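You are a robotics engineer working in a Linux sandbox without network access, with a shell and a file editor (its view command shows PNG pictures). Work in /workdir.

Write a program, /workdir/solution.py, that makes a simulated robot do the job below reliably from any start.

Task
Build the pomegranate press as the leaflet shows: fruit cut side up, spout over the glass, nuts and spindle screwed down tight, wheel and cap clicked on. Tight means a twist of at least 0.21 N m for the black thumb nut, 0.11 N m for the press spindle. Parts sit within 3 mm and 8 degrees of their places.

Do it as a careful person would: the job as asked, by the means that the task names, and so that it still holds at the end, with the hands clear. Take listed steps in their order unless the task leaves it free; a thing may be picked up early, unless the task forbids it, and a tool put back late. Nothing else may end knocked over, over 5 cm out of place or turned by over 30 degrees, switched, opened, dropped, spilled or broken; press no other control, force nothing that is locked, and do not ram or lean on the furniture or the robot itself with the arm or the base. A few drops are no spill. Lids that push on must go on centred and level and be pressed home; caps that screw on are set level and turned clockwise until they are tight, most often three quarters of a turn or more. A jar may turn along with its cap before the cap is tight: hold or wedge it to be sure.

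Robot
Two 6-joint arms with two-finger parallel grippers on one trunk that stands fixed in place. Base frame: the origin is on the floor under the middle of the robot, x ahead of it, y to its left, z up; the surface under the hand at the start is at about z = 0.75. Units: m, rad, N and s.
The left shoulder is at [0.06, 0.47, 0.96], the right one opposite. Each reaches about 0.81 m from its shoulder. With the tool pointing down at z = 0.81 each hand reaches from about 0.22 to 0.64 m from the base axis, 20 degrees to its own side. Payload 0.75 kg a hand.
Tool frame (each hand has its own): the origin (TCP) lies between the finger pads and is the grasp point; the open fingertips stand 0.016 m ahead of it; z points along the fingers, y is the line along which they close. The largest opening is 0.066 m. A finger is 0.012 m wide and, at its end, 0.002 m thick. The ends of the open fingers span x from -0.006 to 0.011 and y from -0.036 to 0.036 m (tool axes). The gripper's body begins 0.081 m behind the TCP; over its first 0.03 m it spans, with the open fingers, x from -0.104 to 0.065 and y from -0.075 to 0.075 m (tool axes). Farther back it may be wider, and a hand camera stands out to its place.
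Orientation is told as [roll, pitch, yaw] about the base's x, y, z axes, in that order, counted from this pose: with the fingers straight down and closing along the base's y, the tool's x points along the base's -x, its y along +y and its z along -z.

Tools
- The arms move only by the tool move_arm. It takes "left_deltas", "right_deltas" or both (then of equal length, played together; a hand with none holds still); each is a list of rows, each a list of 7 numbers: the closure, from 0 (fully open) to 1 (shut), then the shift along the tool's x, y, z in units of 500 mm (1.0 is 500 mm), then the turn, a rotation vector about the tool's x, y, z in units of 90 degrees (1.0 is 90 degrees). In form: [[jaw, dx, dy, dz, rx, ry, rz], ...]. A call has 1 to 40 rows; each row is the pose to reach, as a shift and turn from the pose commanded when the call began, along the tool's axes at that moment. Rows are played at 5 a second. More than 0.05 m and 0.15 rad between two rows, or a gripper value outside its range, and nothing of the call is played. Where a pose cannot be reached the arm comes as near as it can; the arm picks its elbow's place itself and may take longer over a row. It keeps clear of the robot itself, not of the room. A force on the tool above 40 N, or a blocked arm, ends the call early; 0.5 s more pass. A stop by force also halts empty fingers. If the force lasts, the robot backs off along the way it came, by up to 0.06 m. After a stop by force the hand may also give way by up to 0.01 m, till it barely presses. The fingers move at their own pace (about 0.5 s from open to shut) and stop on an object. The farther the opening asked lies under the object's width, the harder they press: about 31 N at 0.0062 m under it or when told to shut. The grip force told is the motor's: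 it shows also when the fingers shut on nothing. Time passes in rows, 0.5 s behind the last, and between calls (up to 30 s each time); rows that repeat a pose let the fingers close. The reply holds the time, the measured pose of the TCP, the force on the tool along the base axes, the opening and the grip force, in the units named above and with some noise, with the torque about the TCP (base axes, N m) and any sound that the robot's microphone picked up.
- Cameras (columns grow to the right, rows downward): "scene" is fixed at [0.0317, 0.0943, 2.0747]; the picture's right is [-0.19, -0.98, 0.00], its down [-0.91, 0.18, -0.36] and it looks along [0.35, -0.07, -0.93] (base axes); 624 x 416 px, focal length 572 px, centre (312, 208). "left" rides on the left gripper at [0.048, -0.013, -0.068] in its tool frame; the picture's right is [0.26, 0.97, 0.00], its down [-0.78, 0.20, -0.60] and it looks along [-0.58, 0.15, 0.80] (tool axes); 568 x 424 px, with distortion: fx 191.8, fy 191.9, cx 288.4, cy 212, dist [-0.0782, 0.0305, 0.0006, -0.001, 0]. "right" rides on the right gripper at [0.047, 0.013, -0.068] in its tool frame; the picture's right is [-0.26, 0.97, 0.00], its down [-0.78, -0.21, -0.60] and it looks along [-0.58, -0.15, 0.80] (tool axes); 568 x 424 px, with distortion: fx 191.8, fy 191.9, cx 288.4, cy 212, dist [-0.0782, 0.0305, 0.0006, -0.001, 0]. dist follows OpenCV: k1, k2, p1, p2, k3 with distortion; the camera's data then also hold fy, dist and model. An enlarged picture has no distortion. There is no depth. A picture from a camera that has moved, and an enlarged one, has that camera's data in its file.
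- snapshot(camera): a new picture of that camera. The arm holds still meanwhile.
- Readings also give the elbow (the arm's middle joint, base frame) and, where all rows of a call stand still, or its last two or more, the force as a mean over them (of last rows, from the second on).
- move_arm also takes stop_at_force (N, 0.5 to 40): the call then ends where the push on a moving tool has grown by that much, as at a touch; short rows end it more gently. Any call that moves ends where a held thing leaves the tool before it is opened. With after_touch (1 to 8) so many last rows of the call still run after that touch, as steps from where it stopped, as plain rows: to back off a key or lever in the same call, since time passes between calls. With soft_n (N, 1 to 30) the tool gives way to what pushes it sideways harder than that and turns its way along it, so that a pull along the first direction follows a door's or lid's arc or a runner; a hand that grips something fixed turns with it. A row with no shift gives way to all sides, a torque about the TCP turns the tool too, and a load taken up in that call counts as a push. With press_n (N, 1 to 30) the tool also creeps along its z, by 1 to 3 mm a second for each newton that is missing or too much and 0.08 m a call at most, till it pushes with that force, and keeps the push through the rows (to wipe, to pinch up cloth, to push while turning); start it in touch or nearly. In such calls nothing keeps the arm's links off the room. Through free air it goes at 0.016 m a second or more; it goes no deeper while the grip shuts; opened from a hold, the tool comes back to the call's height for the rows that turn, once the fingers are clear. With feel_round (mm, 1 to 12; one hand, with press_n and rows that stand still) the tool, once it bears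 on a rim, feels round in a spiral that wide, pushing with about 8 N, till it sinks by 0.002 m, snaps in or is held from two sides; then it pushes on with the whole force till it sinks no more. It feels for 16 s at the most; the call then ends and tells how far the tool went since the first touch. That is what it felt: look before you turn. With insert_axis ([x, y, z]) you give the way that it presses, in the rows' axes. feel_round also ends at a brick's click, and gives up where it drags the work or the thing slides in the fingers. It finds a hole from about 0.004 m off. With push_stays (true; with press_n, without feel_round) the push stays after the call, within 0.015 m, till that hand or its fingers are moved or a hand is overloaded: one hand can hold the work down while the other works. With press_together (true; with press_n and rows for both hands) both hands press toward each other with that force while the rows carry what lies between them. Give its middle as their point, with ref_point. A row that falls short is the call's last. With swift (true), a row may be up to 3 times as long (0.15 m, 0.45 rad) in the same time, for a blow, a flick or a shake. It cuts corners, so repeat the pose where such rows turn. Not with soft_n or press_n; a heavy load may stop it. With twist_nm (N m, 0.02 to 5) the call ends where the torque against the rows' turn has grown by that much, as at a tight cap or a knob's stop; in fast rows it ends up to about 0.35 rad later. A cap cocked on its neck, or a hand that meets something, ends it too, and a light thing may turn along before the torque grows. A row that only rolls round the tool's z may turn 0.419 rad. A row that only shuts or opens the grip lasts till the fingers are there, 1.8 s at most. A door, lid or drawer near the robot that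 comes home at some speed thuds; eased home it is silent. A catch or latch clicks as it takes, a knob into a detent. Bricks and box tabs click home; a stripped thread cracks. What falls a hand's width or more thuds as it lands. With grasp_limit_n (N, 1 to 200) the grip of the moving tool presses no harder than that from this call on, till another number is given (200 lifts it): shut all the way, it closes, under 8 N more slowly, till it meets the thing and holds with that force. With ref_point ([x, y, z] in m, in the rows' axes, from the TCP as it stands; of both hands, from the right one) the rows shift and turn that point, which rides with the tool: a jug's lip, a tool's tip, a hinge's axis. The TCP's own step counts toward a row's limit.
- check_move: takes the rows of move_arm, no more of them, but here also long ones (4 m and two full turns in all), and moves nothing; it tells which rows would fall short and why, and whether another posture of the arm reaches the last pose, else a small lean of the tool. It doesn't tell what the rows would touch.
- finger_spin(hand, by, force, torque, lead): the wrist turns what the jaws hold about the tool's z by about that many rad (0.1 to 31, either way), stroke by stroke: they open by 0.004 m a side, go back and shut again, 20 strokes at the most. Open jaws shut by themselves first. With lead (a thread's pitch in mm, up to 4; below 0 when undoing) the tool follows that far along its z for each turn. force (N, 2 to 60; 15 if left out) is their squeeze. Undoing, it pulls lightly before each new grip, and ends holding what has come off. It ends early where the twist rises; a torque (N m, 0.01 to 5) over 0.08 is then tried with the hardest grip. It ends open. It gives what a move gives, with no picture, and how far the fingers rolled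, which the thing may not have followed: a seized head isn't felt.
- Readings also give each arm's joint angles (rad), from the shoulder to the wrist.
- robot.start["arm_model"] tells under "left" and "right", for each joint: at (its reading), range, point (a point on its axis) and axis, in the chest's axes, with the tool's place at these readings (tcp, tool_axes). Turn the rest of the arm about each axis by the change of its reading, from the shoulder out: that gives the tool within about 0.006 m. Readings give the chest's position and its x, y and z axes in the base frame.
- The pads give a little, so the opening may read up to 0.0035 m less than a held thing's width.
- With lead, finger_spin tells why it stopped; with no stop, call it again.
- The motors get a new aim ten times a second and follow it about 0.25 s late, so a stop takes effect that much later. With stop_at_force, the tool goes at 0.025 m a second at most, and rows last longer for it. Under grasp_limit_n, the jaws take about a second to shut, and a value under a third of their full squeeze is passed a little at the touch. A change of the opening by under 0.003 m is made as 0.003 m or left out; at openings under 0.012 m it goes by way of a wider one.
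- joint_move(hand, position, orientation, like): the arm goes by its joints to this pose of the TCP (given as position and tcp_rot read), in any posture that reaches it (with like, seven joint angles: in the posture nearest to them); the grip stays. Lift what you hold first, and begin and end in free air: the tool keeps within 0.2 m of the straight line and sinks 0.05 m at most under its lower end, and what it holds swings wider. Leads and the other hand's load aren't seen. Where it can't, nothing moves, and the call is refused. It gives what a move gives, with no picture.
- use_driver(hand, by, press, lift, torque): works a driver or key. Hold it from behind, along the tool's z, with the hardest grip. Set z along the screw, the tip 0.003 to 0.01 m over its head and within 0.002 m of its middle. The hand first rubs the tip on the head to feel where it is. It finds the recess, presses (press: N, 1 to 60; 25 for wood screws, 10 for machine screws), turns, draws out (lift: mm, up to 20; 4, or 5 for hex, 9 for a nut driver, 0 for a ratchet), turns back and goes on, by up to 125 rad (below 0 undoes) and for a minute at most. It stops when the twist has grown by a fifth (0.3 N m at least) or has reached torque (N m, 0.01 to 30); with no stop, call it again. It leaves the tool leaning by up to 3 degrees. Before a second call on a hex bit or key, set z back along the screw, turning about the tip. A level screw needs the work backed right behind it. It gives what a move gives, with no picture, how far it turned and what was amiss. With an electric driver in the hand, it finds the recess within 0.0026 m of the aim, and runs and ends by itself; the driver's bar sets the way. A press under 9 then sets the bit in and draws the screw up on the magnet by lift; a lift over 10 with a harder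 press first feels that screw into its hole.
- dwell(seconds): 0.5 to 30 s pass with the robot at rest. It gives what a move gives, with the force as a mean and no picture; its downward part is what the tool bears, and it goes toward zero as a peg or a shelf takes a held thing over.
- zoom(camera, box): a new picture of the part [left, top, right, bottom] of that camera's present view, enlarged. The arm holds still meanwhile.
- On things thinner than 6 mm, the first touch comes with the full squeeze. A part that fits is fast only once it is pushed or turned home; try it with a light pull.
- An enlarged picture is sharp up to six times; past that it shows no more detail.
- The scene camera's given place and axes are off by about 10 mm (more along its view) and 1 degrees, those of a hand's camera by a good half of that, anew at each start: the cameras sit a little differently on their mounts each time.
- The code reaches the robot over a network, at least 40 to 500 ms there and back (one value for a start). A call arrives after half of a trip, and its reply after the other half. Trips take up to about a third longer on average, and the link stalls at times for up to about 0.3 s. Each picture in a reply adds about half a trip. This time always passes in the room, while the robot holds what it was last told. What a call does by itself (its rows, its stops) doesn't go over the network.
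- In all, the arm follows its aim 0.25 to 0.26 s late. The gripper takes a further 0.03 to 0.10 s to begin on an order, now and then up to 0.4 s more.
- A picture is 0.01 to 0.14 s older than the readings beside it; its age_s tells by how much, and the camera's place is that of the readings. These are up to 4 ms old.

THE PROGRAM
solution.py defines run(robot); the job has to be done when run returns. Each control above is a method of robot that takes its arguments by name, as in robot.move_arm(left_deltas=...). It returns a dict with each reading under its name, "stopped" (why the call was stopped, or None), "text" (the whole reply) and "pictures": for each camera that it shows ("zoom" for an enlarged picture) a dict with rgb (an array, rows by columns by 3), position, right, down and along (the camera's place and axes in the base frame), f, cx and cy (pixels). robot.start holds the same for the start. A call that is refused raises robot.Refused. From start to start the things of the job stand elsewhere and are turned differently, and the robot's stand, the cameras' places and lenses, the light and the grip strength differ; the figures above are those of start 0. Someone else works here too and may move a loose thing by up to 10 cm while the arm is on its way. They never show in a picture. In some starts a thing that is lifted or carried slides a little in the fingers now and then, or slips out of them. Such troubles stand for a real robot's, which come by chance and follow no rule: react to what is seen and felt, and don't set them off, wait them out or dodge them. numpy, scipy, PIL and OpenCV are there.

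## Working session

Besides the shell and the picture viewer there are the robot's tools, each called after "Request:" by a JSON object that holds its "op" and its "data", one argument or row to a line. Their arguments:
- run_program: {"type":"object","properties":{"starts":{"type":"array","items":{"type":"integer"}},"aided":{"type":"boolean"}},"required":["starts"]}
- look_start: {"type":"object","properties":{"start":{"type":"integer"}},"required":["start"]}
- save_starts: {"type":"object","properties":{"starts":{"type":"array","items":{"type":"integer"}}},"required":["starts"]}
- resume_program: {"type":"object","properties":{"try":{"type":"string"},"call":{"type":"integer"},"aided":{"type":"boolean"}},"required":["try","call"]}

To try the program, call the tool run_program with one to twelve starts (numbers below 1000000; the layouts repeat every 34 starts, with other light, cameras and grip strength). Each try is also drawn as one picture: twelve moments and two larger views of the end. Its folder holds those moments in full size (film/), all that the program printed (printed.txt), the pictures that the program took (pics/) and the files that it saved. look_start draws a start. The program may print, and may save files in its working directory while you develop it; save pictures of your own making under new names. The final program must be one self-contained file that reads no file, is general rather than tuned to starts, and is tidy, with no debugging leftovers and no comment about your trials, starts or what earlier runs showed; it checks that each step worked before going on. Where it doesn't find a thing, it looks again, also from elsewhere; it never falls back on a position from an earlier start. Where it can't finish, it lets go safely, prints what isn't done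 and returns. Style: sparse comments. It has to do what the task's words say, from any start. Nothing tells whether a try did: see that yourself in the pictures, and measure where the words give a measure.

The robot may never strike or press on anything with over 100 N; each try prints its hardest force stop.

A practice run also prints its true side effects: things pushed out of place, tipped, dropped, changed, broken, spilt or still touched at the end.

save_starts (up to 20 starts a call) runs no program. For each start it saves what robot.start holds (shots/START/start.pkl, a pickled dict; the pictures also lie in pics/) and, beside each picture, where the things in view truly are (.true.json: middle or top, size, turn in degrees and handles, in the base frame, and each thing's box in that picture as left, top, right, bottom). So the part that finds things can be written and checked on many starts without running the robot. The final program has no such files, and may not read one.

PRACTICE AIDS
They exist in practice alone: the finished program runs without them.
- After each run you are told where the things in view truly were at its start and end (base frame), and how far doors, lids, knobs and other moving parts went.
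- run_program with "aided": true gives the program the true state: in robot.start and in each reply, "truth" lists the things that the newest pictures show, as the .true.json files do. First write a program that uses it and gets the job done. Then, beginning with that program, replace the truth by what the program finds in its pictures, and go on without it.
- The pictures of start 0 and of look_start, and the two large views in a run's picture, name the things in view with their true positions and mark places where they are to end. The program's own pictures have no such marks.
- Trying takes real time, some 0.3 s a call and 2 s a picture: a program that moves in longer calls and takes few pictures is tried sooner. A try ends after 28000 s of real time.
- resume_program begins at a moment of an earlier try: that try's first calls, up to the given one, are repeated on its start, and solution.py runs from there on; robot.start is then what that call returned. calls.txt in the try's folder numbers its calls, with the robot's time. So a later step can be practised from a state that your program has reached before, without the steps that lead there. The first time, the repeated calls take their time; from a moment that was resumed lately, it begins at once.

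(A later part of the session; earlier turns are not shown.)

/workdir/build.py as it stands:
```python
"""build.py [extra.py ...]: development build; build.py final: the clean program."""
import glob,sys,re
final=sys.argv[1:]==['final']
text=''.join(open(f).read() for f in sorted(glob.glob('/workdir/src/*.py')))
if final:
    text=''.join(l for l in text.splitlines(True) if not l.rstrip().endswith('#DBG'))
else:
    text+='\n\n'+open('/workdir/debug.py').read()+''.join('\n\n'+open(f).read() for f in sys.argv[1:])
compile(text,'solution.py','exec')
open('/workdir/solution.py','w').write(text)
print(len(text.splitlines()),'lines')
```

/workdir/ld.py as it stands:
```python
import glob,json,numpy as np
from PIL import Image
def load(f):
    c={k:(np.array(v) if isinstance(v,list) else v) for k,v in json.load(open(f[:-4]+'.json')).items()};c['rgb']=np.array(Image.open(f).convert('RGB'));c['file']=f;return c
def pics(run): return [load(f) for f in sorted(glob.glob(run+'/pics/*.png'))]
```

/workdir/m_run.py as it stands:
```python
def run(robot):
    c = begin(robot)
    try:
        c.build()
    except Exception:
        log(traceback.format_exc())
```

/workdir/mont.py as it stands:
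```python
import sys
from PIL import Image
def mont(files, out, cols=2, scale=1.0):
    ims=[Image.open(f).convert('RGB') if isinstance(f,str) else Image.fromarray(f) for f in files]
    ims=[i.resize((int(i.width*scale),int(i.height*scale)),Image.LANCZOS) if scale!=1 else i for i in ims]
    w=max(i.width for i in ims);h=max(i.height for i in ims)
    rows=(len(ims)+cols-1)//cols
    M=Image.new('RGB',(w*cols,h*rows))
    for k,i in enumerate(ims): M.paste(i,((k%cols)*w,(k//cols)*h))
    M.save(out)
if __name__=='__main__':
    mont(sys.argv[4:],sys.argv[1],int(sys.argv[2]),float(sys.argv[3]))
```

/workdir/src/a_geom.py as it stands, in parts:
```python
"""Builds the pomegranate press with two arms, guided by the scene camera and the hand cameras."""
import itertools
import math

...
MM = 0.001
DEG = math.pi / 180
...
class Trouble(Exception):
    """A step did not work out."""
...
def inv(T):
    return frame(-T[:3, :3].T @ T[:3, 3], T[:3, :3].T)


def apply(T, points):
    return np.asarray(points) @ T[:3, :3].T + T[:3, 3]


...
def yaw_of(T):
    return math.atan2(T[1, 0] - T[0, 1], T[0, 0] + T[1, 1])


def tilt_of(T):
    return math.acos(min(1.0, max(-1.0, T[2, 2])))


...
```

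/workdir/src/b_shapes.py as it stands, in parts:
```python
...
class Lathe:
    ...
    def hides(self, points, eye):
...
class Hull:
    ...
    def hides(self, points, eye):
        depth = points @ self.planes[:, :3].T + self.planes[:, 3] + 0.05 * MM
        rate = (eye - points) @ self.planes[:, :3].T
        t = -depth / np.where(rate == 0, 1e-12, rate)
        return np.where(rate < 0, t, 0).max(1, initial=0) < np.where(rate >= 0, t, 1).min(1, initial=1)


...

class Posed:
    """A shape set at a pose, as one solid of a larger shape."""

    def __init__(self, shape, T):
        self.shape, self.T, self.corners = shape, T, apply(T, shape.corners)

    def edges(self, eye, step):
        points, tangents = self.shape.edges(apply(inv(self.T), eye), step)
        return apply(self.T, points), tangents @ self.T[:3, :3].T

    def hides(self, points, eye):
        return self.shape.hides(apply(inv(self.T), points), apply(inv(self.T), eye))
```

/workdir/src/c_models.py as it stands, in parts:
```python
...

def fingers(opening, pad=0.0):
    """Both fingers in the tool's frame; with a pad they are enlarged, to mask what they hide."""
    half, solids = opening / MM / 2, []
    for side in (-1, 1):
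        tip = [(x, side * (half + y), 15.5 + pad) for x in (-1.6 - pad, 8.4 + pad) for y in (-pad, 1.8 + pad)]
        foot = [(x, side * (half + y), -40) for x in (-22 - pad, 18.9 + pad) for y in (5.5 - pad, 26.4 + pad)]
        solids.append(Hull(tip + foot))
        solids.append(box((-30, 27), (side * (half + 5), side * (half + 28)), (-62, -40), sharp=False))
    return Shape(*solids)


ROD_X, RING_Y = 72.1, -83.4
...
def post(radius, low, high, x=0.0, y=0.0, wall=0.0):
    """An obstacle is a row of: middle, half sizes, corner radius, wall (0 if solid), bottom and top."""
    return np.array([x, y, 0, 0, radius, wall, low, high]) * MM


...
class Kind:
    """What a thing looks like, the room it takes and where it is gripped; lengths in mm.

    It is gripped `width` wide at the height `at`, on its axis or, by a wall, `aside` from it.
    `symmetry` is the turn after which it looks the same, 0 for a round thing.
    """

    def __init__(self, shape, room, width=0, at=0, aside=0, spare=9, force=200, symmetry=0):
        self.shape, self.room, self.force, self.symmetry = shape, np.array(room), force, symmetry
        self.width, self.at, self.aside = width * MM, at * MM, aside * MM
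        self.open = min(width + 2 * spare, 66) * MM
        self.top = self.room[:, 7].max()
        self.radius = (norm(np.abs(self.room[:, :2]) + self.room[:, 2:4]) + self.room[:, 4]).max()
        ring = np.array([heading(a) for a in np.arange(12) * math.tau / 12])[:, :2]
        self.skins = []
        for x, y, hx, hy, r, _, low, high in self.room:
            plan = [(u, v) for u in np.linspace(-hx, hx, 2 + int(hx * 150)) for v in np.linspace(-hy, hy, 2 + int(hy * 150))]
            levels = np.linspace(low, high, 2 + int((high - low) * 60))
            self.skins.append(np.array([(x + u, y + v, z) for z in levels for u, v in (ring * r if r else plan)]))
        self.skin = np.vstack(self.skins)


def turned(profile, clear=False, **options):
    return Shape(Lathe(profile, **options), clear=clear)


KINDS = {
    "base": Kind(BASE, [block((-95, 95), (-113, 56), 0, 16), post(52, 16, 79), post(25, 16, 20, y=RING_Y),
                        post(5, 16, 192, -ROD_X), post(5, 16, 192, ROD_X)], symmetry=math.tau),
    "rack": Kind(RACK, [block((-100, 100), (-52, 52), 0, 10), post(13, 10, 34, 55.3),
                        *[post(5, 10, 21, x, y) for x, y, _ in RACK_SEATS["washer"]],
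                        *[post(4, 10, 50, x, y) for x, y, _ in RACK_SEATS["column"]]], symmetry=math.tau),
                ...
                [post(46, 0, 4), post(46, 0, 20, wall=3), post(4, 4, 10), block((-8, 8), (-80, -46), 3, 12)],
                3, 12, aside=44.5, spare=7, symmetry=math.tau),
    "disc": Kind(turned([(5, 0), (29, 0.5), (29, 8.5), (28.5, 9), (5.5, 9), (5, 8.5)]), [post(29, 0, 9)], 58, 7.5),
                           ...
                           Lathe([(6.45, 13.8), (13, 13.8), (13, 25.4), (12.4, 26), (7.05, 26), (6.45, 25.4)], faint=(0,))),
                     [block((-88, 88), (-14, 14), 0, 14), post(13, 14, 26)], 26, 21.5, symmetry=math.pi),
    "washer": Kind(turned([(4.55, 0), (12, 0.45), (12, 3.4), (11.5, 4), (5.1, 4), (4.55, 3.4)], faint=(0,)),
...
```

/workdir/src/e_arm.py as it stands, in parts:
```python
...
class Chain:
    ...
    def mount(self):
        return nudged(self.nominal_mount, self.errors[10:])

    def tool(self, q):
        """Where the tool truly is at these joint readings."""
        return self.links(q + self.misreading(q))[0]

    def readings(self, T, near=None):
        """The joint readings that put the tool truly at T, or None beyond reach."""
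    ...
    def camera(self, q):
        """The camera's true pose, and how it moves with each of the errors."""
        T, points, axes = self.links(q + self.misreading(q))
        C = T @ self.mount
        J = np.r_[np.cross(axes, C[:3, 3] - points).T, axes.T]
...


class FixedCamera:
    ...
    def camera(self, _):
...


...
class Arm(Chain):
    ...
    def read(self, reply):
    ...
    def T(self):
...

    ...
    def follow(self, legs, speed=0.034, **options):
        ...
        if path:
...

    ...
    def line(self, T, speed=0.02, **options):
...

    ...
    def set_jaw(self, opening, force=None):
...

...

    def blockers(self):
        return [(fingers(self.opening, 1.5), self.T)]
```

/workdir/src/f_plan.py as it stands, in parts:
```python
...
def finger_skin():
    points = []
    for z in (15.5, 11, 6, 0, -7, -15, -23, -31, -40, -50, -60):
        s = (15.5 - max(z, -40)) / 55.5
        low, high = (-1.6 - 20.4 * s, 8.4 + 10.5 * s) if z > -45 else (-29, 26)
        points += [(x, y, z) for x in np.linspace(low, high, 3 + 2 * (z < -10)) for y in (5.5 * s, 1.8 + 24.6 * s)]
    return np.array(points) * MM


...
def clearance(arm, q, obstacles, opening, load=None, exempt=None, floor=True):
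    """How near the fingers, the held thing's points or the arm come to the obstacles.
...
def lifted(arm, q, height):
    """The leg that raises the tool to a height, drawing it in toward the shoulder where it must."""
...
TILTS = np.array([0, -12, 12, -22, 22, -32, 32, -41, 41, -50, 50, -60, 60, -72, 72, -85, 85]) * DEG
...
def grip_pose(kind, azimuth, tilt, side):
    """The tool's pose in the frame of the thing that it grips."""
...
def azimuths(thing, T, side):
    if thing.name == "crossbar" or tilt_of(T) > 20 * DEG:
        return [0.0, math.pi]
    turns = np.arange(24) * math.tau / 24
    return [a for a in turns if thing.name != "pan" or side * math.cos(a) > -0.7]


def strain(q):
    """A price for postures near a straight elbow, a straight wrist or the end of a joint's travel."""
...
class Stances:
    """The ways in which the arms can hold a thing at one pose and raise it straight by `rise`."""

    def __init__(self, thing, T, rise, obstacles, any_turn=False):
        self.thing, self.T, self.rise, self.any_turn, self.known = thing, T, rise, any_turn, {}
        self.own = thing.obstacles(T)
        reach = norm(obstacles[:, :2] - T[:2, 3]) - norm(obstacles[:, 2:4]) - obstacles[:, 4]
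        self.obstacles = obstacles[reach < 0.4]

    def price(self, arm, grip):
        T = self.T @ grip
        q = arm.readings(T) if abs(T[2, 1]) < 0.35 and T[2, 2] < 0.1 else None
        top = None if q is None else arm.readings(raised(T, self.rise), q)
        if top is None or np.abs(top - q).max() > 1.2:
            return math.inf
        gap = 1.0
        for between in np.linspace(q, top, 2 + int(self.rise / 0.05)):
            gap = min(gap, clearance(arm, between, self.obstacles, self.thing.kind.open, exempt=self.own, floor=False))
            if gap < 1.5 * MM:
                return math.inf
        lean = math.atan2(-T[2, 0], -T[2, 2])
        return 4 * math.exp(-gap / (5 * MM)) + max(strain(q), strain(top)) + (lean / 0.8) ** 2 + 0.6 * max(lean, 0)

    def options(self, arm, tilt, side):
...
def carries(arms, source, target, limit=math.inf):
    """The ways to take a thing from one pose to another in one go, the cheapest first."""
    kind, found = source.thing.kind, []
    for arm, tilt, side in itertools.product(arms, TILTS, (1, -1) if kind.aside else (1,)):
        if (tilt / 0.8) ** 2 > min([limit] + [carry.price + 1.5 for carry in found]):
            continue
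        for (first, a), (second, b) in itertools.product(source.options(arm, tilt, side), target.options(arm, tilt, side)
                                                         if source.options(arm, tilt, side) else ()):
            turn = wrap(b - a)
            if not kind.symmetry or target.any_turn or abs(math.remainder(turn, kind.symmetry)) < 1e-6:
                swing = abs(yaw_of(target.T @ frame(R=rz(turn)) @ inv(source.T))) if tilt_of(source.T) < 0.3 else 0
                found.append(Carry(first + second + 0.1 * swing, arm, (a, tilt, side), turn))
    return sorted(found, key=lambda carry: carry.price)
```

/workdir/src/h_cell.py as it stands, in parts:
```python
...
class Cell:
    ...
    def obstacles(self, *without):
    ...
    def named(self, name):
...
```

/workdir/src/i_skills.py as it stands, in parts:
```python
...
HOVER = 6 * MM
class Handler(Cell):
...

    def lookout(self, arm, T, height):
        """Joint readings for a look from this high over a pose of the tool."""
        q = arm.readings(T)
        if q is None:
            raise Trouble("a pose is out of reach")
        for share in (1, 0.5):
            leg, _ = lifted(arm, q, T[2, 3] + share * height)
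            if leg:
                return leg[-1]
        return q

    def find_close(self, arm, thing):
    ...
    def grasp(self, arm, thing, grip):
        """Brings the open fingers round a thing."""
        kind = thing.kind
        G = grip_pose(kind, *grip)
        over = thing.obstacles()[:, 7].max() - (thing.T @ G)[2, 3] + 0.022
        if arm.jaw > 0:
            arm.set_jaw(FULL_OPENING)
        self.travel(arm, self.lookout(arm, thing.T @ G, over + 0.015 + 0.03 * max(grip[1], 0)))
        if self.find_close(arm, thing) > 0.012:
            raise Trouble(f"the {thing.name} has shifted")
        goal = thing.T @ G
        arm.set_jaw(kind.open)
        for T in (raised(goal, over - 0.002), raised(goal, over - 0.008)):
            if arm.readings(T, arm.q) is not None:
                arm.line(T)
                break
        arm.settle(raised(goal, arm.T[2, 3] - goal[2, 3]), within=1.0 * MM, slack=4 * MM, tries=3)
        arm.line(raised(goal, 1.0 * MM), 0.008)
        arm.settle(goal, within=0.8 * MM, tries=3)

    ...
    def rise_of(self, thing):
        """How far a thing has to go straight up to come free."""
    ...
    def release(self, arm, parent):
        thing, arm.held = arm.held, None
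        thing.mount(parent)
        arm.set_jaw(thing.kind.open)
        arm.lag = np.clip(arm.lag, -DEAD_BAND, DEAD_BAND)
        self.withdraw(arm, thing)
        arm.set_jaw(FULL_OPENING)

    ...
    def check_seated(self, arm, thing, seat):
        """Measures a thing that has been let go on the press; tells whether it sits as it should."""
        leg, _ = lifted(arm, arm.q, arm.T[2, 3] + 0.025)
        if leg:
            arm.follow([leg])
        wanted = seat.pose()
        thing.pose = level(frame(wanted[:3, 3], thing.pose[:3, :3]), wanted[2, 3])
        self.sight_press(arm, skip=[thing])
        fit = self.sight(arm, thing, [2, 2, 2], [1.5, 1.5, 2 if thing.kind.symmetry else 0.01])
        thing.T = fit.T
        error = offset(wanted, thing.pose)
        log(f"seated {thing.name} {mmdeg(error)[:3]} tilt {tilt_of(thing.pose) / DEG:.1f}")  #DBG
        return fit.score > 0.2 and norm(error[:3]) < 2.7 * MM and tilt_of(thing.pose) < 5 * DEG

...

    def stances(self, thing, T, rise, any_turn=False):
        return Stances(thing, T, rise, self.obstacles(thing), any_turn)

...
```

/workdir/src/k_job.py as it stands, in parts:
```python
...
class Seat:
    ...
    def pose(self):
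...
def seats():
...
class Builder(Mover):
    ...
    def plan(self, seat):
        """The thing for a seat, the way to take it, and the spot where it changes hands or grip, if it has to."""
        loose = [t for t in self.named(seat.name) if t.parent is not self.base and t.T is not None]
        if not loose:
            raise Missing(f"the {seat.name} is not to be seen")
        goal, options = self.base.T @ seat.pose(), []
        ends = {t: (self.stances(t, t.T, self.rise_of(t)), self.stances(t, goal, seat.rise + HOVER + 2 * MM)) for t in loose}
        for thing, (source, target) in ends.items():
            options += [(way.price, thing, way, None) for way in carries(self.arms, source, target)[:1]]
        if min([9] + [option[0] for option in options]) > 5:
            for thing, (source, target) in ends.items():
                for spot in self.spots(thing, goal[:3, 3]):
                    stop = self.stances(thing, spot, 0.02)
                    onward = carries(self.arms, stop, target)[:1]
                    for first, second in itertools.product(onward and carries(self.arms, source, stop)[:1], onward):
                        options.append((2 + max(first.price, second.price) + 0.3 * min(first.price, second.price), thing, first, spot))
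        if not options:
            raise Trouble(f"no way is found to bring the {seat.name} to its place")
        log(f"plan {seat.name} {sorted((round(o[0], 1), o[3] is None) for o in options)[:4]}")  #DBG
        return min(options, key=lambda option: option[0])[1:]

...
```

```bash
cd /workdir && cat dev.py | head -40; cat > st.py <<'EOF'
"""Loads a checkpoint offline."""
import glob,os,sys
exec(''.join(open(f).read() for f in sorted(glob.glob('/workdir/src/*.py')))+'\n'+open('/workdir/debug.py').read())
def log(*a): print(*a)
def keep(*a): pass
def load(run,n):
    class U(pickle.Unpickler):
        def persistent_load(s,k): return None if k=='robot' else globals()[k[6:]] if k.startswith('class ') else KINDS[k]
    c=U(open(f'/workdir/runs/{run}/state{n}.pkl','rb')).load()
    c.to_do=seats()[len(seats())-len(c.to_do):]
    return c
EOF
cat > t.py <<'EOF'
exec(open('/workdir/st.py').read())
c=load('014_start0',196)
seat=c.to_do[0]; t=c.named('pan')[0]
src=c.stances(t,t.T,c.rise_of(t)); tgt=c.stances(t,c.base.T@seat.pose(),seat.rise+HOVER+2*MM)
print(yaw_of(t.T)/DEG, yaw_of(c.base.T)/DEG)
for arm in c.arms:
  for tilt in TILTS[:7]:
    for side in (1,-1):
        print(arm.side,round(tilt/DEG),side,[round(a/DEG) for p,a in src.options(arm,tilt,side)],'|',[round(a/DEG) for p,a in tgt.options(arm,tilt,side)])
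EOF
python t.py
```

```text
import glob,os,sys,json,pickle
sys.path.insert(0,'/workdir')
for _f in sorted(glob.glob('/workdir/src/*.py')): exec(compile(open(_f).read(),_f,'exec'))
from PIL import Image
from mont import mont
from ld import load as loadpic
def truth(n): return json.load(open(f'/workdir/shots/{n}/pics/000_scene.true.json'))['things']
def campose(c):
    u,_,v=np.linalg.svd(np.stack([c['right'],c['down'],c['along']],1));return frame(c['position'],u@v)
def draw(view,items,blockers=(),img=None,spacing=5,flip=False):
    img=view.rgb.copy() if img is None else img
    for (shape,T),col in zip(items,itertools.cycle([(0,255,0),(0,255,255),(255,0,255),(255,255,0),(80,80,255)])):
        p,_=outline(view,shape,T,blockers,spacing)
        for u in np.round(view.pixels(apply(T,p))).astype(int): img[u[1],u[0]]=col
    return img[::-1,::-1].copy() if flip else img
def log(*a): pass
def keep(*a): pass
-167.60103613023074 -93.49922743896087
left 0 1 [240, 255, 270, 120, 105, 345, 330, 285, 90, 0, 75, 15, 60, 30, 45, 315] | []
left 0 -1 [60, 75, 90, 105, 120, 135, 150, 165, 285, 270, 180, 255, 195, 240, 210, 225, 300] | []
left -12 1 [240, 255, 345, 270, 0, 330, 285, 15, 30, 45, 315, 60, 120, 300] | []
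left -12 -1 [75, 60, 90, 285, 270, 255, 105, 300, 240, 120, 225, 135, 210, 150] | []
left 12 1 [240, 255, 105, 120, 270, 90, 75, 60, 285, 45, 30, 330, 345, 15, 315, 0] | []
left 12 -1 [60, 75, 165, 150, 90, 135, 180, 120, 105, 195, 210, 225, 240, 300, 285, 255, 270] | []
left -22 1 [240, 255, 345, 270, 0, 330, 30, 285, 15, 315, 300, 45] | []
left -22 -1 [270, 75, 255, 285, 240, 60, 300, 90, 225, 105] | []
left 22 1 [240, 255, 90, 75, 105, 60, 120, 270, 45, 285] | []
left 22 -1 [60, 180, 75, 195, 165, 90, 150, 210, 105, 135, 120, 225] | []
left -32 1 [240, 255, 345, 270, 0, 30, 330, 285, 315, 300] | []
left -32 -1 [255, 270, 240, 285, 75, 300, 60, 225] | []
left 32 1 [75, 90, 240, 60, 255, 105, 120, 45] | []
left 32 -1 [60, 75, 180, 195, 210, 90, 165, 105, 150, 120, 225, 135] | []
right 0 1 [] | []
right 0 -1 [] | []
right -12 1 [] | []
right -12 -1 [] | []
right 12 1 [] | []
right 12 -1 [] | []
right -22 1 [] | []
right -22 -1 [] | []
right 22 1 [] | []
right 22 -1 [] | []
right -32 1 [] | []
right -32 -1 [] | []
right 32 1 [] | []
right 32 -1 [] | []
```

```bash
cd /workdir && python - <<'EOF'
p='src/c_models.py'; s=open(p).read()
s=s.replace('''post(52, 16, 79), post(25, 16, 20, y=RING_Y),
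                        post(5, 16, 192, -ROD_X), post(5, 16, 192, ROD_X)], symmetry=math.tau),''','''post(52, 16, 72), post(25, 16, 20, y=RING_Y),
                        post(5, 16, 192, -ROD_X), post(5, 16, 192, ROD_X),
                        *[post(6, 72, 79, x, y) for x in (-35, 35) for y in (-35, 35)]], symmetry=math.tau),''')
open(p,'w').write(s)
EOF
python t.py | head -14; python build.py m_run.py; echo "014_start0 196" > resume.txt
```

```text
-167.60103613023074 -93.49922743896087
left 0 1 [240, 255, 270, 120, 105, 345, 330, 285, 90, 0, 75, 15, 60, 30, 45, 315] | []
left 0 -1 [60, 75, 90, 105, 120, 135, 150, 165, 285, 270, 180, 255, 195, 240, 210, 225, 300] | []
left -12 1 [240, 255, 345, 270, 0, 330, 285, 15, 30, 45, 315, 60, 120, 300] | []
left -12 -1 [75, 60, 90, 285, 270, 255, 105, 300, 240, 120, 225, 135, 210, 150] | [180, 165]
left 12 1 [240, 255, 105, 120, 270, 90, 75, 60, 285, 45, 30, 330, 345, 15, 315, 0] | [0, 120, 105, 345]
left 12 -1 [60, 75, 165, 150, 90, 135, 180, 120, 105, 195, 210, 225, 240, 300, 285, 255, 270] | [60, 75, 255]
left -22 1 [240, 255, 345, 270, 0, 330, 30, 285, 15, 315, 300, 45] | []
left -22 -1 [270, 255, 75, 285, 240, 60, 300, 90, 225, 105] | []
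left 22 1 [240, 255, 90, 75, 105, 60, 120, 270, 45, 285] | [105, 120]
left 22 -1 [60, 180, 75, 195, 165, 90, 150, 210, 105, 135, 120, 225] | [75, 60]
left -32 1 [240, 255, 345, 270, 0, 330, 285, 30, 315, 300] | [240]
left -32 -1 [255, 270, 240, 285, 75, 300, 60, 225] | [300]
left 32 1 [75, 90, 240, 60, 255, 105, 120, 45] | [105, 120]
2052 lines
```

Request:
{"op": "resume_program", "data": {
  "try": "014_start0",
  "call": 196
}}

```text
start 0: the program ran to its end; ended at 363 s after 31 calls; force stops 0; side effects: none; picture: runs/015_start0/film.png
truly, at the start (base frame, m): red press base middle [0.505, 0.005, 0.846], turned -95.0 degrees; small juice glass middle [0.382, 0.265, 0.771], turned 33.0 degrees; small steel strainer middle [0.345, -0.037, 0.761], turned 24.0 degrees; steel juice pan middle [0.503, 0.194, 0.76], turned -165.0 degrees; white drain disc middle [0.73, 0.274, 0.754], turned 107.0 degrees; pomegranate half middle [0.371, 0.162, 0.763], turned 133.0 degrees; perforated press basket middle [0.358, 0.353, 0.775], turned -76.0 degrees; black press plate middle [0.496, 0.364, 0.765], turned 66.0 degrees; red crossbar middle [0.399, -0.231, 0.763], turned -78.0 degrees; press column middle [0.527, -0.154, 0.83], turned -89.0 degrees; brass washer middle [0.474, -0.17, 0.77], turned -89.0 degrees; press column middle [0.528, -0.209, 0.83], turned -89.0 degrees; brass washer middle [0.475, -0.23, 0.77], turned -89.0 degrees; black thumb nut middle [0.609, -0.141, 0.758], turned -152.0 degrees; black thumb nut middle [0.312, -0.152, 0.758], turned 76.0 degrees; press spindle middle [0.618, -0.278, 0.762], turned 153.0 degrees
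truly, at the end (base frame, m): red press base middle [0.344, -0.019, 0.846], turned -93.0 degrees; small juice glass middle [0.29, -0.017, 0.787], turned 75.0 degrees; small steel strainer middle [0.291, -0.016, 0.806], turned 19.0 degrees; steel juice pan middle [0.356, -0.022, 0.832], turned -89.0 degrees; white drain disc middle [0.73, 0.274, 0.754], turned 107.0 degrees; pomegranate half middle [0.371, 0.162, 0.763], turned 133.0 degrees; perforated press basket middle [0.358, 0.353, 0.775], turned -76.0 degrees; black press plate middle [0.496, 0.364, 0.765], turned 66.0 degrees; red crossbar middle [0.399, -0.231, 0.763], turned -78.0 degrees; press column middle [0.527, -0.154, 0.83], turned -89.0 degrees; brass washer middle [0.474, -0.17, 0.77], turned -89.0 degrees; press column middle [0.528, -0.209, 0.83], turned -89.0 degrees; brass washer middle [0.475, -0.23, 0.77], turned -89.0 degrees; black thumb nut middle [0.609, -0.141, 0.758], turned -152.0 degrees; black thumb nut middle [0.312, -0.152, 0.758], turned 76.0 degrees; press spindle middle [0.618, -0.278, 0.762], turned 153.0 degrees
```

```bash
cd /workdir && ./L 015_start0 90
```

```text
plan pan [(np.float64(2.3), True)]
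pick pan left az 105 tilt 22 1
  sight pan score 0.66 n 539 surprise 3.0 [-0.6  0.1  1.9 -0.   0.1 -3.3]
settle 2 [ 1.2 -0.1  4.3 -0.2 -0.7  0.1]
settle 2 [-0.   0.3  0.7  0.3 -0.1 -0.3]
  sight pan score 0.56 n 469 surprise 0.6 [-0.   0.2  0.1 -0.1 -0.1  1.1]
  sight press score 0.63 n 535 surprise 0.9 [ 0.2  0.9  0.9 -0.1 -0.2  0. ]
settle 2 [-0.1 -0.2  0.  -0.3 -0.2 -0.2]
  sink [ 0.6 -1.   0.2 -0.1 -0.3 -0.2]
  sight press score 0.69 n 296 surprise 0.4 [ 0.9  0.5 -0.4 -0.1 -0.1  0. ]
  sight pan score 0.62 n 580 surprise 2.2 [-1.  -1.8  1.6 -0.   0.1  1.5]
seated pan [ 1.9 -0.8  1.6] tilt 0.1
=== checkpoint 227 cpu 3 next disc
Traceback (most recent call last):
  File "solution.py", line 2050, in run
    c.build()
    ~~~~~~~^^
  File "solution.py", line 1994, in build
    if self.install(self.to_do[0]):
       ~~~~~~~~~~~~^^^^^^^^^^^^^^^
  File "solution.py", line 1977, in install
    thing, way, spot = self.plan(seat)
                       ~~~~~~~~~^^^^^^
  File "solution.py", line 1971, in plan
<run_path>.Trouble: no way is found to bring the disc to its place
```

```bash
cd /workdir && cat > t.py <<'EOF'
exec(open('/workdir/st.py').read())
c=load(sys.argv[1],sys.argv[2])
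seat=c.to_do[0]; seat.guides=[c.named(n)[0] for n in seat.over]
for t in c.named(seat.name):
  if t.parent is c.base: continue
  src=c.stances(t,t.T,c.rise_of(t)); tgt=c.stances(t,c.base.T@seat.pose(),seat.rise+HOVER+2*MM)
  print(t.name,t.T[:3,3]*1e3,yaw_of(t.T)/DEG, yaw_of(c.base.T)/DEG)
  for arm in c.arms:
   for tilt in TILTS:
    for side in (1,-1) if t.kind.aside else (1,):
        a,b=src.options(arm,tilt,side),tgt.options(arm,tilt,side)
        if a or b: print(arm.side,round(tilt/DEG),side,[(round(a/DEG),round(float(p),1)) for p,a in a[:3]],'|',[(round(a/DEG),round(float(p),1)) for p,a in b[:3]])
if len(sys.argv)>3: print((c.clutter*1e3).round())
EOF
python t.py 015_start0 227 1; ls runs/015_start0/k/*.png; python mont.py v/a.png 3 0.8 runs/015_start0/k/001_pan.png runs/015_start0/k/002_pan.png runs/015_start0/k/005_pan.png
```

```text
disc [731.  267.6 750. ] 1.8717608167216513e-10 -93.47407341107862
left -32 1 [(150, 1.9)] | []
left 32 1 [(345, 2.0)] | []
left -41 1 [(180, 1.5), (150, 1.5), (135, 1.8)] | []
left 41 1 [(330, 2.0), (0, 2.0), (345, 2.0)] | []
left 50 1 [(315, 3.5), (0, 3.6), (15, 3.6)] | []
[[   0.    0.  180.  700.    0.    0.    0.  850. 1000.    0.]
 [ 851.  -78.  150.  225.    0.    0.    0.  850. 1000.    0.]
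 [ 871.  -78.  150.  225.    0.    0.    0.  950. 1000.    0.]
 [ 891.  -78.  150.  225.    0.    0.    0. 1050. 1000.    0.]
 [ 389.  528.    1.   44.    0.    0.    0.  800. 1000.    0.]
 [ 415.  540.   25.   94.    0.    0.    0.  800. 1000.    0.]
 [ 465.  541.   25.   96.    0.    0.    0.  800. 1000.    0.]
 [ 515.  542.   25.   98.    0.    0.    0.  800. 1000.    0.]
 [ 565.  542.   25.   98.    0.    0.    0.  800. 1000.    0.]
 [ 604.  544.   14.   96.    0.    0.    0.  800. 1000.    0.]]
runs/015_start0/k/001_pan.png
runs/015_start0/k/002_pan.png
runs/015_start0/k/003_press.png
runs/015_start0/k/004_press.png
runs/015_start0/k/005_pan.png
```

View /workdir/v/a.png

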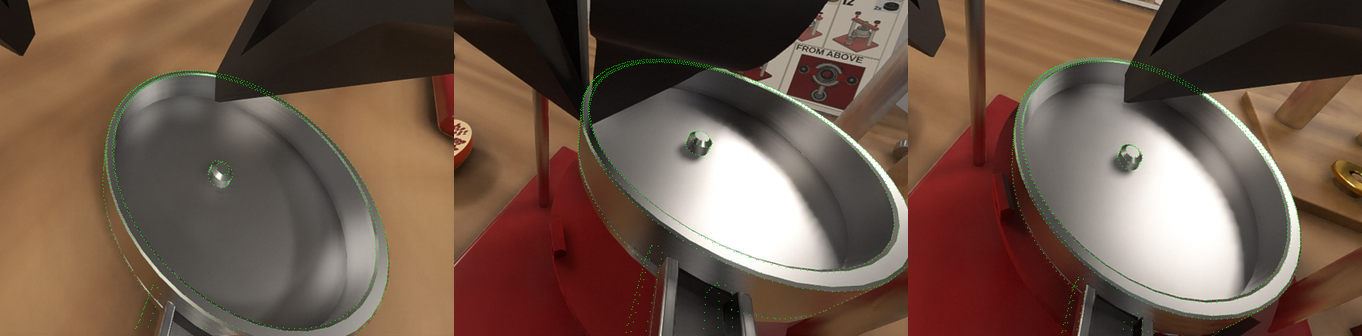

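```bash
cd /workdir && cat > t2.py <<'EOF'
exec(open('/workdir/st.py').read())
c=load('015_start0',227)
seat=c.to_do[0]; seat.guides=[c.named(n)[0] for n in seat.over]
t=c.named('disc')[0]; T=c.base.T@seat.pose(); arm=c.arms[0]
for tilt in (0,-22,22,32,-32,41):
  out=[]
  for a in range(0,360,15):
    q=arm.readings(T@grip_pose(t.kind,a*DEG,tilt*DEG,1))
    if q is None: continue
    out.append((a,)+tuple(round(float(clearance(arm,q,o,w,floor=False))*1e3) for o,w in ((c.base.obstacles(),.066),(c.named('pan')[0].obstacles(),.066),(c.named('pan')[0].obstacles(),.062))))
  print(tilt,[o for o in out if o[1]>-3])
EOF
python t2.py; cat t_survey.py | head -30; cat ov.py
```

```text
0 [(0, 0, 0, 1), (30, 1, 0, 1), (45, 6, 0, 1), (60, 0, 0, 1), (120, -2, 0, 1), (135, 6, 0, 1), (150, -1, 0, 1), (225, 6, 0, 1), (240, 0, 0, 1), (300, -2, 0, 1), (315, 6, 0, 1), (330, 0, 0, 1)]
-22 [(270, 6, -1, 1)]
22 [(90, 5, 0, 0)]
32 [(75, 4, -1, 0), (90, 6, -1, 0), (105, 4, -1, 0)]
-32 [(255, 7, -1, 1), (270, 7, -1, 1), (285, 4, -1, 1)]
41 [(60, -1, -1, 0), (75, 6, -1, 0), (90, 6, -1, 0), (105, 4, -1, 0)]
from ov import *
from lay import *
import time
ims=[]
names=['pan','basket','disc','fruit','wheel','plate','strainer','nut','nut','cap','glass','crossbar','spindle']
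for n in NS:
    v,B=over(n);t0=time.time();top=TopView(v);th=tthings(truth(n));base=Thing('base',B)
    d=B[:3,3]-th[0].T[:3,3];d[2]=0;L=[];dev.log=L.append
    T=find_rack(top).T;known=[base,Thing('rack',T)]+[Thing(k,T@frame(np.array(a)*MM)) for k,S in RACK_SEATS.items() for a in S]
    F=survey(top,names,known);C=find_clutter(top,known+F)
    err={t.name:min(norm(apply(t.T,t.kind.shape.middle)[:2]-u.t['centre'][:2]-d[:2]) for u in th if u.name==t.name) for t in F if t.name not in('cap','wheel')}
    print(n,len(F),'maxerr',max(err,key=err.get),'%.0f'%(max(err.values())*1e3),[l.split()[1:3] for l in L[-3:]],len(C),'%.1fs'%(time.time()-t0))
    im=np.clip(top.rgb,0,255).astype(np.uint8)
    for t in known+F:
        p,_=outline(v,t.kind.shape,t.T,(),2)
        for c in top.cells(apply(t.T,p)).astype(int): im[c[0]:c[0]+2,c[1]:c[1]+2]=(0,255,0)
    for x,y,hx,hy,_,_,_,h,c,s in C:
        P=np.array([(x+a*hx*c-b*hy*s,y+a*hx*s+b*hy*c,TABLE) for a,b in((1,1),(1,-1),(-1,-1),(-1,1))]);cv2.polylines(im,[np.int32(top.cells(P)[:,::-1])],True,(255,0,255),3)
    im[(top.inland>0)&(top.inland<0.003)]=(0,255,255)
    ims.append(im[::-1,::-1].copy())
mont([ims[i] for i in (2,6,7,9,10,11)],'v/a.png',3,0.4)
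from dev import *
import dev
def over(n,cal=True):
    d=sorted(glob.glob(f'/workdir/runs/01[12]_start{n}'))[-1]
    o=pickle.load(open(d+'/over.pkl','rb'));c=pickle.load(open(d+'/cal.pkl','rb'))
    return View(o,c['scene'] if cal else o['T']),c['base']
NS=[0,1,3,5,6,7,10,12,13,15,16,17,19]
```

```bash
cd /workdir && python - <<'EOF'
def sub(p,*pairs):
    s=open(p).read()
    for a,b in zip(pairs[::2],pairs[1::2]):
        assert s.count(a)==1,(p,a,s.count(a))
        s=s.replace(a,b)
    open(p,'w').write(s)
open('ed.py','w').write('''def sub(p,*pairs):
    p='/workdir/src/'+p if not p.startswith('/') else p
    s=open(p).read()
    for a,b in zip(pairs[::2],pairs[1::2]):
        assert s.count(a)==1,(p,a,s.count(a))
        s=s.replace(a,b)
    open(p,'w').write(s)
def cut(p,a,b,new):
    """replace from marker a up to (not including) marker b"""
    p='/workdir/src/'+p
    s=open(p).read(); assert s.count(a)==1,(p,a,s.count(a))
    i=s.index(a); j=len(s) if b is None else s.index(b,i+1)
    open(p,'w').write(s[:i]+new+s[j:])
''')
sub('src/c_models.py',
'''    `symmetry` is the turn after which it looks the same, 0 for a round thing.
''','''    `symmetry` is the turn after which it looks the same, 0 for a round thing; `marks` show how it is turned.
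''',
'''spare=9, force=200, symmetry=0):
        self.shape, self.room, self.force, self.symmetry = shape, np.array(room), force, symmetry
''','''spare=9, force=200, symmetry=0, marks=()):
        self.shape, self.room, self.force, self.symmetry = shape, np.array(room), force, symmetry
        self.marks = np.reshape(marks, (-1, 3)) * MM
''',
'''        self.open = min(width + 2 * spare, 66) * MM
''','''        self.open, self.ajar = min(width + 2 * spare, 66) * MM, min(width + (5 if width > 50 else 9), 66) * MM
''',
'''aside=44.5, spare=7, symmetry=math.tau),''','''aside=44.5, spare=7, symmetry=math.tau, marks=[(0, -60, 12), (0, -80, 8)]),''',
'''26, 21.5, symmetry=math.pi),''','''26, 21.5, symmetry=math.pi,
                     marks=[(-ROD_X - 8, 0, 14), (ROD_X + 8, 0, 14)]),''')
sub('src/e_arm.py','''    def blockers(self):''','''    def covers(self, points):
        """Which of these points, given in the tool's frame, lie in the picture of the hand's camera."""
        local = apply(inv(self.mount), points)
        return (np.abs(local[:, :2]) < (1.15, 0.95) * local[:, 2:]).all(1)

    def blockers(self):''')
sub('src/f_plan.py',
'''    if thing.name == "crossbar" or tilt_of(T) > 20 * DEG:''','''    if tilt_of(T) > 20 * DEG:''',
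'''    """The ways in which the arms can hold a thing at one pose and raise it straight by `rise`."""

    def __init__(self, thing, T, rise, obstacles, any_turn=False):
        self.thing, self.T, self.rise, self.any_turn, self.known = thing, T, rise, any_turn, {}
''','''    """The ways in which the arms can hold a thing at one pose and raise it straight by `rise`."""

    def __init__(self, thing, T, rise, obstacles, seat=False):
        self.thing, self.T, self.rise, self.seat, self.known = thing, T, rise, seat, {}
        self.opening, self.least = (thing.kind.ajar, -0.5 * MM) if seat else (thing.kind.open, 1.5 * MM)
''',
'''self.obstacles, self.thing.kind.open, exempt=self.own, floor=False))
            if gap < 1.5 * MM:''','''self.obstacles, self.opening, exempt=self.own, floor=False))
            if gap < self.least:''',
'''        return 4 * math.exp(-gap / (5 * MM)) + max(strain(q), strain(top)) + (lean / 0.8) ** 2 + 0.6 * max(lean, 0)
''','''        price = 4 * math.exp(-gap / (5 * MM)) + max(strain(q), strain(top)) + (lean / 0.8) ** 2 + 0.6 * max(lean, 0)
        if self.seat and len(self.thing.kind.marks):
            marks = apply(inv(grip), self.thing.kind.marks)
            price += (~arm.covers(marks) | fingers(self.thing.kind.width, 2).hides(marks, arm.mount[:3, 3])).sum()
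        return price
''',
'''if not kind.symmetry or target.any_turn or abs(''','''if not (kind.symmetry and target.seat) or abs(''')
sub('src/b_shapes.py','''class Posed:''','''class Posed:''')
sub('src/c_models.py','''def fingers(opening''','''@functools.lru_cache(64)
def fingers(opening''')
sub('src/a_geom.py','import itertools\n','import functools\nimport itertools\n')
sub('src/i_skills.py',
'''    def lookout(self, arm, T, height):
        """Joint readings for a look from this high over a pose of the tool."""
        q = arm.readings(T)
        if q is None:
            raise Trouble("a pose is out of reach")
        for share in (1, 0.5):
            leg, _ = lifted(arm, q, T[2, 3] + share * height)
            if leg:
                return leg[-1]
        return q
''','''    def lookout(self, arm, T, height, thing=None):
        """Joint readings for a look from over a pose of the tool: this high, or higher to take in the thing."""
        best = q = arm.readings(T)
        if q is None:
            raise Trouble("a pose is out of reach")
        for rise in (height / 2, *(height + np.arange(6) * 0.015)):
            leg, _ = lifted(arm, q, T[2, 3] + rise)
            if leg is None:
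                break
            best = leg[-1]
            if rise >= height and (thing is None or arm.covers(apply(inv(arm.tool(best)) @ thing.T, thing.kind.skin)).all()):
                break
        return best
''',
'''over + 0.015 + 0.03 * max(grip[1], 0)))''','''over + 0.015 + 0.03 * max(grip[1], 0), thing))''',
'''        arm.set_jaw(thing.kind.open)
        arm.lag''','''        arm.set_jaw(thing.kind.ajar)
        arm.lag''',
'''        leg, _ = lifted(arm, arm.q, arm.T[2, 3] + 0.025)
        if leg:
            arm.follow([leg])
''','''        arm.line(arm.tool(self.lookout(arm, arm.T, 0.025, thing)))
''',
'''    def stances(self, thing, T, rise, any_turn=False):
        return Stances(thing, T, rise, self.obstacles(thing), any_turn)''','''    def stances(self, thing, T, rise, seat=False):
        return Stances(thing, T, rise, self.obstacles(thing), seat)''')
sub('src/k_job.py','seat.rise + HOVER + 2 * MM)) for t in loose}','seat.rise + HOVER + 2 * MM, True)) for t in loose}')
EOF
sed -i 's/seat.rise+HOVER+2\*MM)/seat.rise+HOVER+2*MM,True)/' t.py; python t.py 015_start0 227; python build.py m_run.py; echo "014_start0 196" > resume.txt
```

```text
disc [731.  267.6 750. ] 1.8717608167216513e-10 -93.47407341107862
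left 0 1 [] | [(45, 3.7), (30, 3.7), (315, 3.7)]
left -12 1 [] | [(150, 3.5)]
left -22 1 [] | [(270, 3.7)]
left 22 1 [] | [(90, 4.1)]
left -32 1 [(150, 1.9)] | [(270, 4.2), (285, 4.2), (255, 4.2)]
left 32 1 [(345, 2.0)] | [(90, 4.6), (75, 4.6), (105, 4.7)]
left -41 1 [(180, 1.5), (150, 1.5), (135, 1.8)] | [(270, 4.7), (285, 4.7), (255, 4.7)]
left 41 1 [(330, 2.0), (0, 2.0), (345, 2.0)] | [(90, 5.2), (105, 5.2), (75, 5.2)]
left 50 1 [(315, 3.5), (0, 3.6), (15, 3.6)] | []
left -60 1 [] | [(270, 6.3), (285, 6.4), (255, 6.4)]
right 0 1 [] | [(225, 3.4), (45, 3.4), (30, 3.4)]
right -12 1 [] | [(30, 3.4), (210, 3.4), (150, 4.0)]
right -22 1 [] | [(270, 3.7), (90, 4.2)]
right 22 1 [] | [(90, 4.1), (270, 4.5)]
right -32 1 [] | [(255, 4.2), (270, 4.2), (285, 4.3)]
right 32 1 [] | [(75, 4.6), (90, 4.6), (105, 4.7)]
right -41 1 [] | [(255, 4.6), (270, 4.7), (240, 4.7)]
right 41 1 [] | [(75, 5.1), (90, 5.2), (105, 5.3)]
right -60 1 [] | [(45, 6.3), (255, 6.3), (270, 6.3)]
2067 lines
```

```bash
cd /workdir && python - <<'EOF'
from ed import *
sub('f_plan.py','for z in (15.5, 11, 6, 0, -7, -15, -23, -31, -40, -50, -60):','for z in (*np.arange(15.5, -20, -3), -22, -27, -33, -40, -50, -60):')
EOF
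python t.py 015_start0 227 | grep left; python build.py m_run.py
```

```text
left 0 1 [] | [(45, 3.7), (30, 3.7), (315, 3.7)]
left -12 1 [] | [(150, 3.5)]
left 22 1 [] | [(90, 4.6)]
left -32 1 [(150, 1.9)] | []
left 32 1 [(345, 2.0)] | []
left -41 1 [(180, 1.5), (150, 1.5), (135, 1.8)] | []
left 41 1 [(330, 2.0), (0, 2.0), (345, 2.0)] | []
left 50 1 [(315, 3.5), (0, 3.6), (15, 3.6)] | []
2067 lines
```

Request:
{"op": "resume_program", "data": {
  "try": "014_start0",
  "call": 196
}}

```text
start 0: the program ran to its end; ended at 554 s after 150 calls; force stops 0; side effects: none; picture: runs/016_start0/film.png
truly, at the start (base frame, m): red press base middle [0.505, 0.005, 0.846], turned -95.0 degrees; small juice glass middle [0.382, 0.265, 0.771], turned 33.0 degrees; small steel strainer middle [0.345, -0.037, 0.761], turned 24.0 degrees; steel juice pan middle [0.503, 0.194, 0.76], turned -165.0 degrees; white drain disc middle [0.73, 0.274, 0.754], turned 107.0 degrees; pomegranate half middle [0.371, 0.162, 0.763], turned 133.0 degrees; perforated press basket middle [0.358, 0.353, 0.775], turned -76.0 degrees; black press plate middle [0.496, 0.364, 0.765], turned 66.0 degrees; red crossbar middle [0.399, -0.231, 0.763], turned -78.0 degrees; press column middle [0.527, -0.154, 0.83], turned -89.0 degrees; brass washer middle [0.474, -0.17, 0.77], turned -89.0 degrees; press column middle [0.528, -0.209, 0.83], turned -89.0 degrees; brass washer middle [0.475, -0.23, 0.77], turned -89.0 degrees; black thumb nut middle [0.609, -0.141, 0.758], turned -152.0 degrees; black thumb nut middle [0.312, -0.152, 0.758], turned 76.0 degrees; press spindle middle [0.618, -0.278, 0.762], turned 153.0 degrees
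truly, at the end (base frame, m): red press base middle [0.344, -0.019, 0.846], turned -93.0 degrees; small steel strainer middle [0.291, -0.016, 0.806], turned 19.0 degrees; steel juice pan middle [0.356, -0.02, 0.832], turned -90.0 degrees; pomegranate half middle [0.373, -0.02, 0.848], turned 138.0 degrees; perforated press basket middle [0.373, -0.02, 0.851], turned -74.0 degrees; black press plate middle [0.414, 0.359, 0.765], turned 67.0 degrees; red crossbar middle [0.399, -0.231, 0.763], turned -78.0 degrees; press column middle [0.527, -0.154, 0.83], turned -89.0 degrees; brass washer middle [0.474, -0.17, 0.77], turned -89.0 degrees; press column middle [0.528, -0.209, 0.83], turned -89.0 degrees; brass washer middle [0.475, -0.23, 0.77], turned -89.0 degrees; black thumb nut middle [0.609, -0.141, 0.758], turned -152.0 degrees; black thumb nut middle [0.312, -0.152, 0.758], turned 76.0 degrees; press spindle middle [0.618, -0.278, 0.762], turned 153.0 degrees; black hand wheel middle [0.313, -0.277, 0.76], turned 12.0 degrees; red centre cap middle [0.292, 0.129, 0.757], turned 124.0 degrees
```

```bash
cd /workdir && ./L 016_start0 120 | grep -v 'sight press'
```

```text
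plan pan [(np.float64(3.3), True)]
pick pan left az 75 tilt 22 -1
  sight pan score 0.63 n 556 surprise 0.8 [-0.1  0.8  1.3  0.  -0.  -0. ]
settle 2 [ 0.7  0.3  0.9 -0.  -0.3  0.1]
settle 2 [ 0.   0.   0.9 -0.3 -0.1  0.1]
  sight pan score 0.49 n 375 surprise 0.6 [-0.4  0.2 -0.9 -0.5  0.4 -0.5]
settle 7 [-0.2  0.2  1.1 -0.  -0.2 -0. ]
  sink [ 0.7  0.6  2.2 -0.  -0.1 -0.2]
  sight pan score 0.63 n 573 surprise 0.1 [ 0.2  0.4 -0.1  0.3 -0.   0.3]
seated pan [-0.4  0.2 -0.1] tilt 0.3
=== checkpoint 231 cpu 3 next disc
plan disc [(np.float64(5.8), False), (np.float64(5.9), False), (np.float64(6.3), False), (np.float64(6.7), False)]
pick disc left az 150 tilt -32 1
  sight disc score 0.62 n 302 surprise 3.2 [ 0.7  0.   2.7  0.  -0.   0. ]
settle 1 [-0.3  0.6 -0.3  0.2 -0.1  0.1]
settle 2 [-0.8  0.  -0.8 -0.1  0.1 -0. ]
  sight disc score 0.59 n 265 surprise 0.1 [ 0.1  0.2  0.2 -0.5 -0.1 -0.1]
  sink [ 2.  -1.8  1.5 -0.4 -0.4  0.2]
=== checkpoint 251 cpu 6 next disc
plan disc [(np.float64(3.0), True)]
pick disc left az 30 tilt 0 1
  sight disc score 0.74 n 364 surprise 1.4 [-0.4 -1.2  1.6  0.1 -0.  -0. ]
settle 2 [-0.3  0.1  1.6  0.  -0.1  0. ]
settle 1 [-0.6  0.3 -0.3  0.2  0.2 -0. ]
  sight disc score 0.80 n 333 surprise 0.0 [-0.  -0.1  0.1  0.2  0.1  0. ]
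settle 7 [ 0.3 -1.6  0.6 -0.4 -0.  -0. ]
  sink [ 0.4  0.4  0.4  0.3 -0.   0. ]
  sight disc score 0.76 n 426 surprise 0.1 [ 0.3 -0.  -0.1  0.2 -0.2 -0. ]
seated disc [ 0.   0.3 -0.1] tilt 0.3
=== checkpoint 280 cpu 9 next fruit
plan fruit [(np.float64(0.5), True)]
pick fruit left az 75 tilt -12 1
  sight fruit score 0.99 n 111 surprise 2.2 [-0.5  1.3  2.2  0.  -0.  -0. ]
settle 0 [ 0.2 -0.4 -0.   0.2  0.2  0.2]
settle 2 [ 0.7 -0.6  2.  -0.1 -0.  -0.2]
  sight fruit score 0.80 n 95 surprise 10.8 [ 0.7  1.9 -2.1  3.8 -2.8 -1. ]
settle 7 [-0.5 -1.2  1.3 -0.2  0.1 -0.3]
  sink [-0.5  0.9  0.7 -0.1  0.  -0.1]
  sight fruit score 0.96 n 137 surprise 1.2 [-1.2 -1.5  1.1 -0.1  0.5 -0. ]
seated fruit [ 1.6 -1.1  1.1] tilt 0.5
=== checkpoint 311 cpu 12 next basket
plan basket [(np.float64(3.0), True)]
pick basket left az 210 tilt 0 -1
  sight basket score 0.70 n 515 surprise 0.7 [-2.   0.8  0.6  0.1 -0.1 -0. ]
settle 1 [-0.8  0.  -0.   0.   0.2 -0.3]
settle 1 [-0.4  0.4  0.   0.1  0.1  0. ]
  sight basket score 0.75 n 328 surprise 3.3 [ 2.   1.4  0.2 -0.  -0.1 -0. ]
settle 7 [-0.5  0.   2.3  0.1  0.2 -0.3]
  sink [-0.2  0.5  0.3  0.1 -0.1 -0. ]
  sink [ 0.2  0.4  0.1 -0.  -0.1 -0.2]
  sight basket score 0.67 n 547 surprise 0.3 [ 0.2  0.9  0.1 -0.1 -0.  -0. ]
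seated basket [-1.   0.1  0.1] tilt 0.1
=== checkpoint 343 cpu 16 next plate
plan plate [(np.float64(0.6), True)]
pick plate left az 75 tilt -12 1
  sight plate score 0.05 n 357 surprise 2.6 [-0.4  0.2 -2.2  0.2  0.   0. ]
Traceback (most recent call last):
  File "solution.py", line 2065, in run
    c.build()
    ~~~~~~~^^
  File "solution.py", line 2009, in build
    if self.install(self.to_do[0]):
       ~~~~~~~~~~~~^^^^^^^^^^^^^^^
  File "solution.py", line 1996, in install
    self.pick(way.arm, thing, way.grip)
    ~~~~~~~~~^^^^^^^^^^^^^^^^^^^^^^^^^^
  File "solution.py", line 1678, in pick
    self.grasp(arm, thing, grip)
    ~~~~~~~~~~^^^^^^^^^^^^^^^^^^
  File "solution.py", line 1663, in grasp
    if self.find_close(arm, thing) > 0.012:
       ~~~~~~~~~~~~~~~^^^^^^^^^^^^
  File "solution.py", line 1639, in find_close
<run_path>.Missing: the plate is not where it was
```

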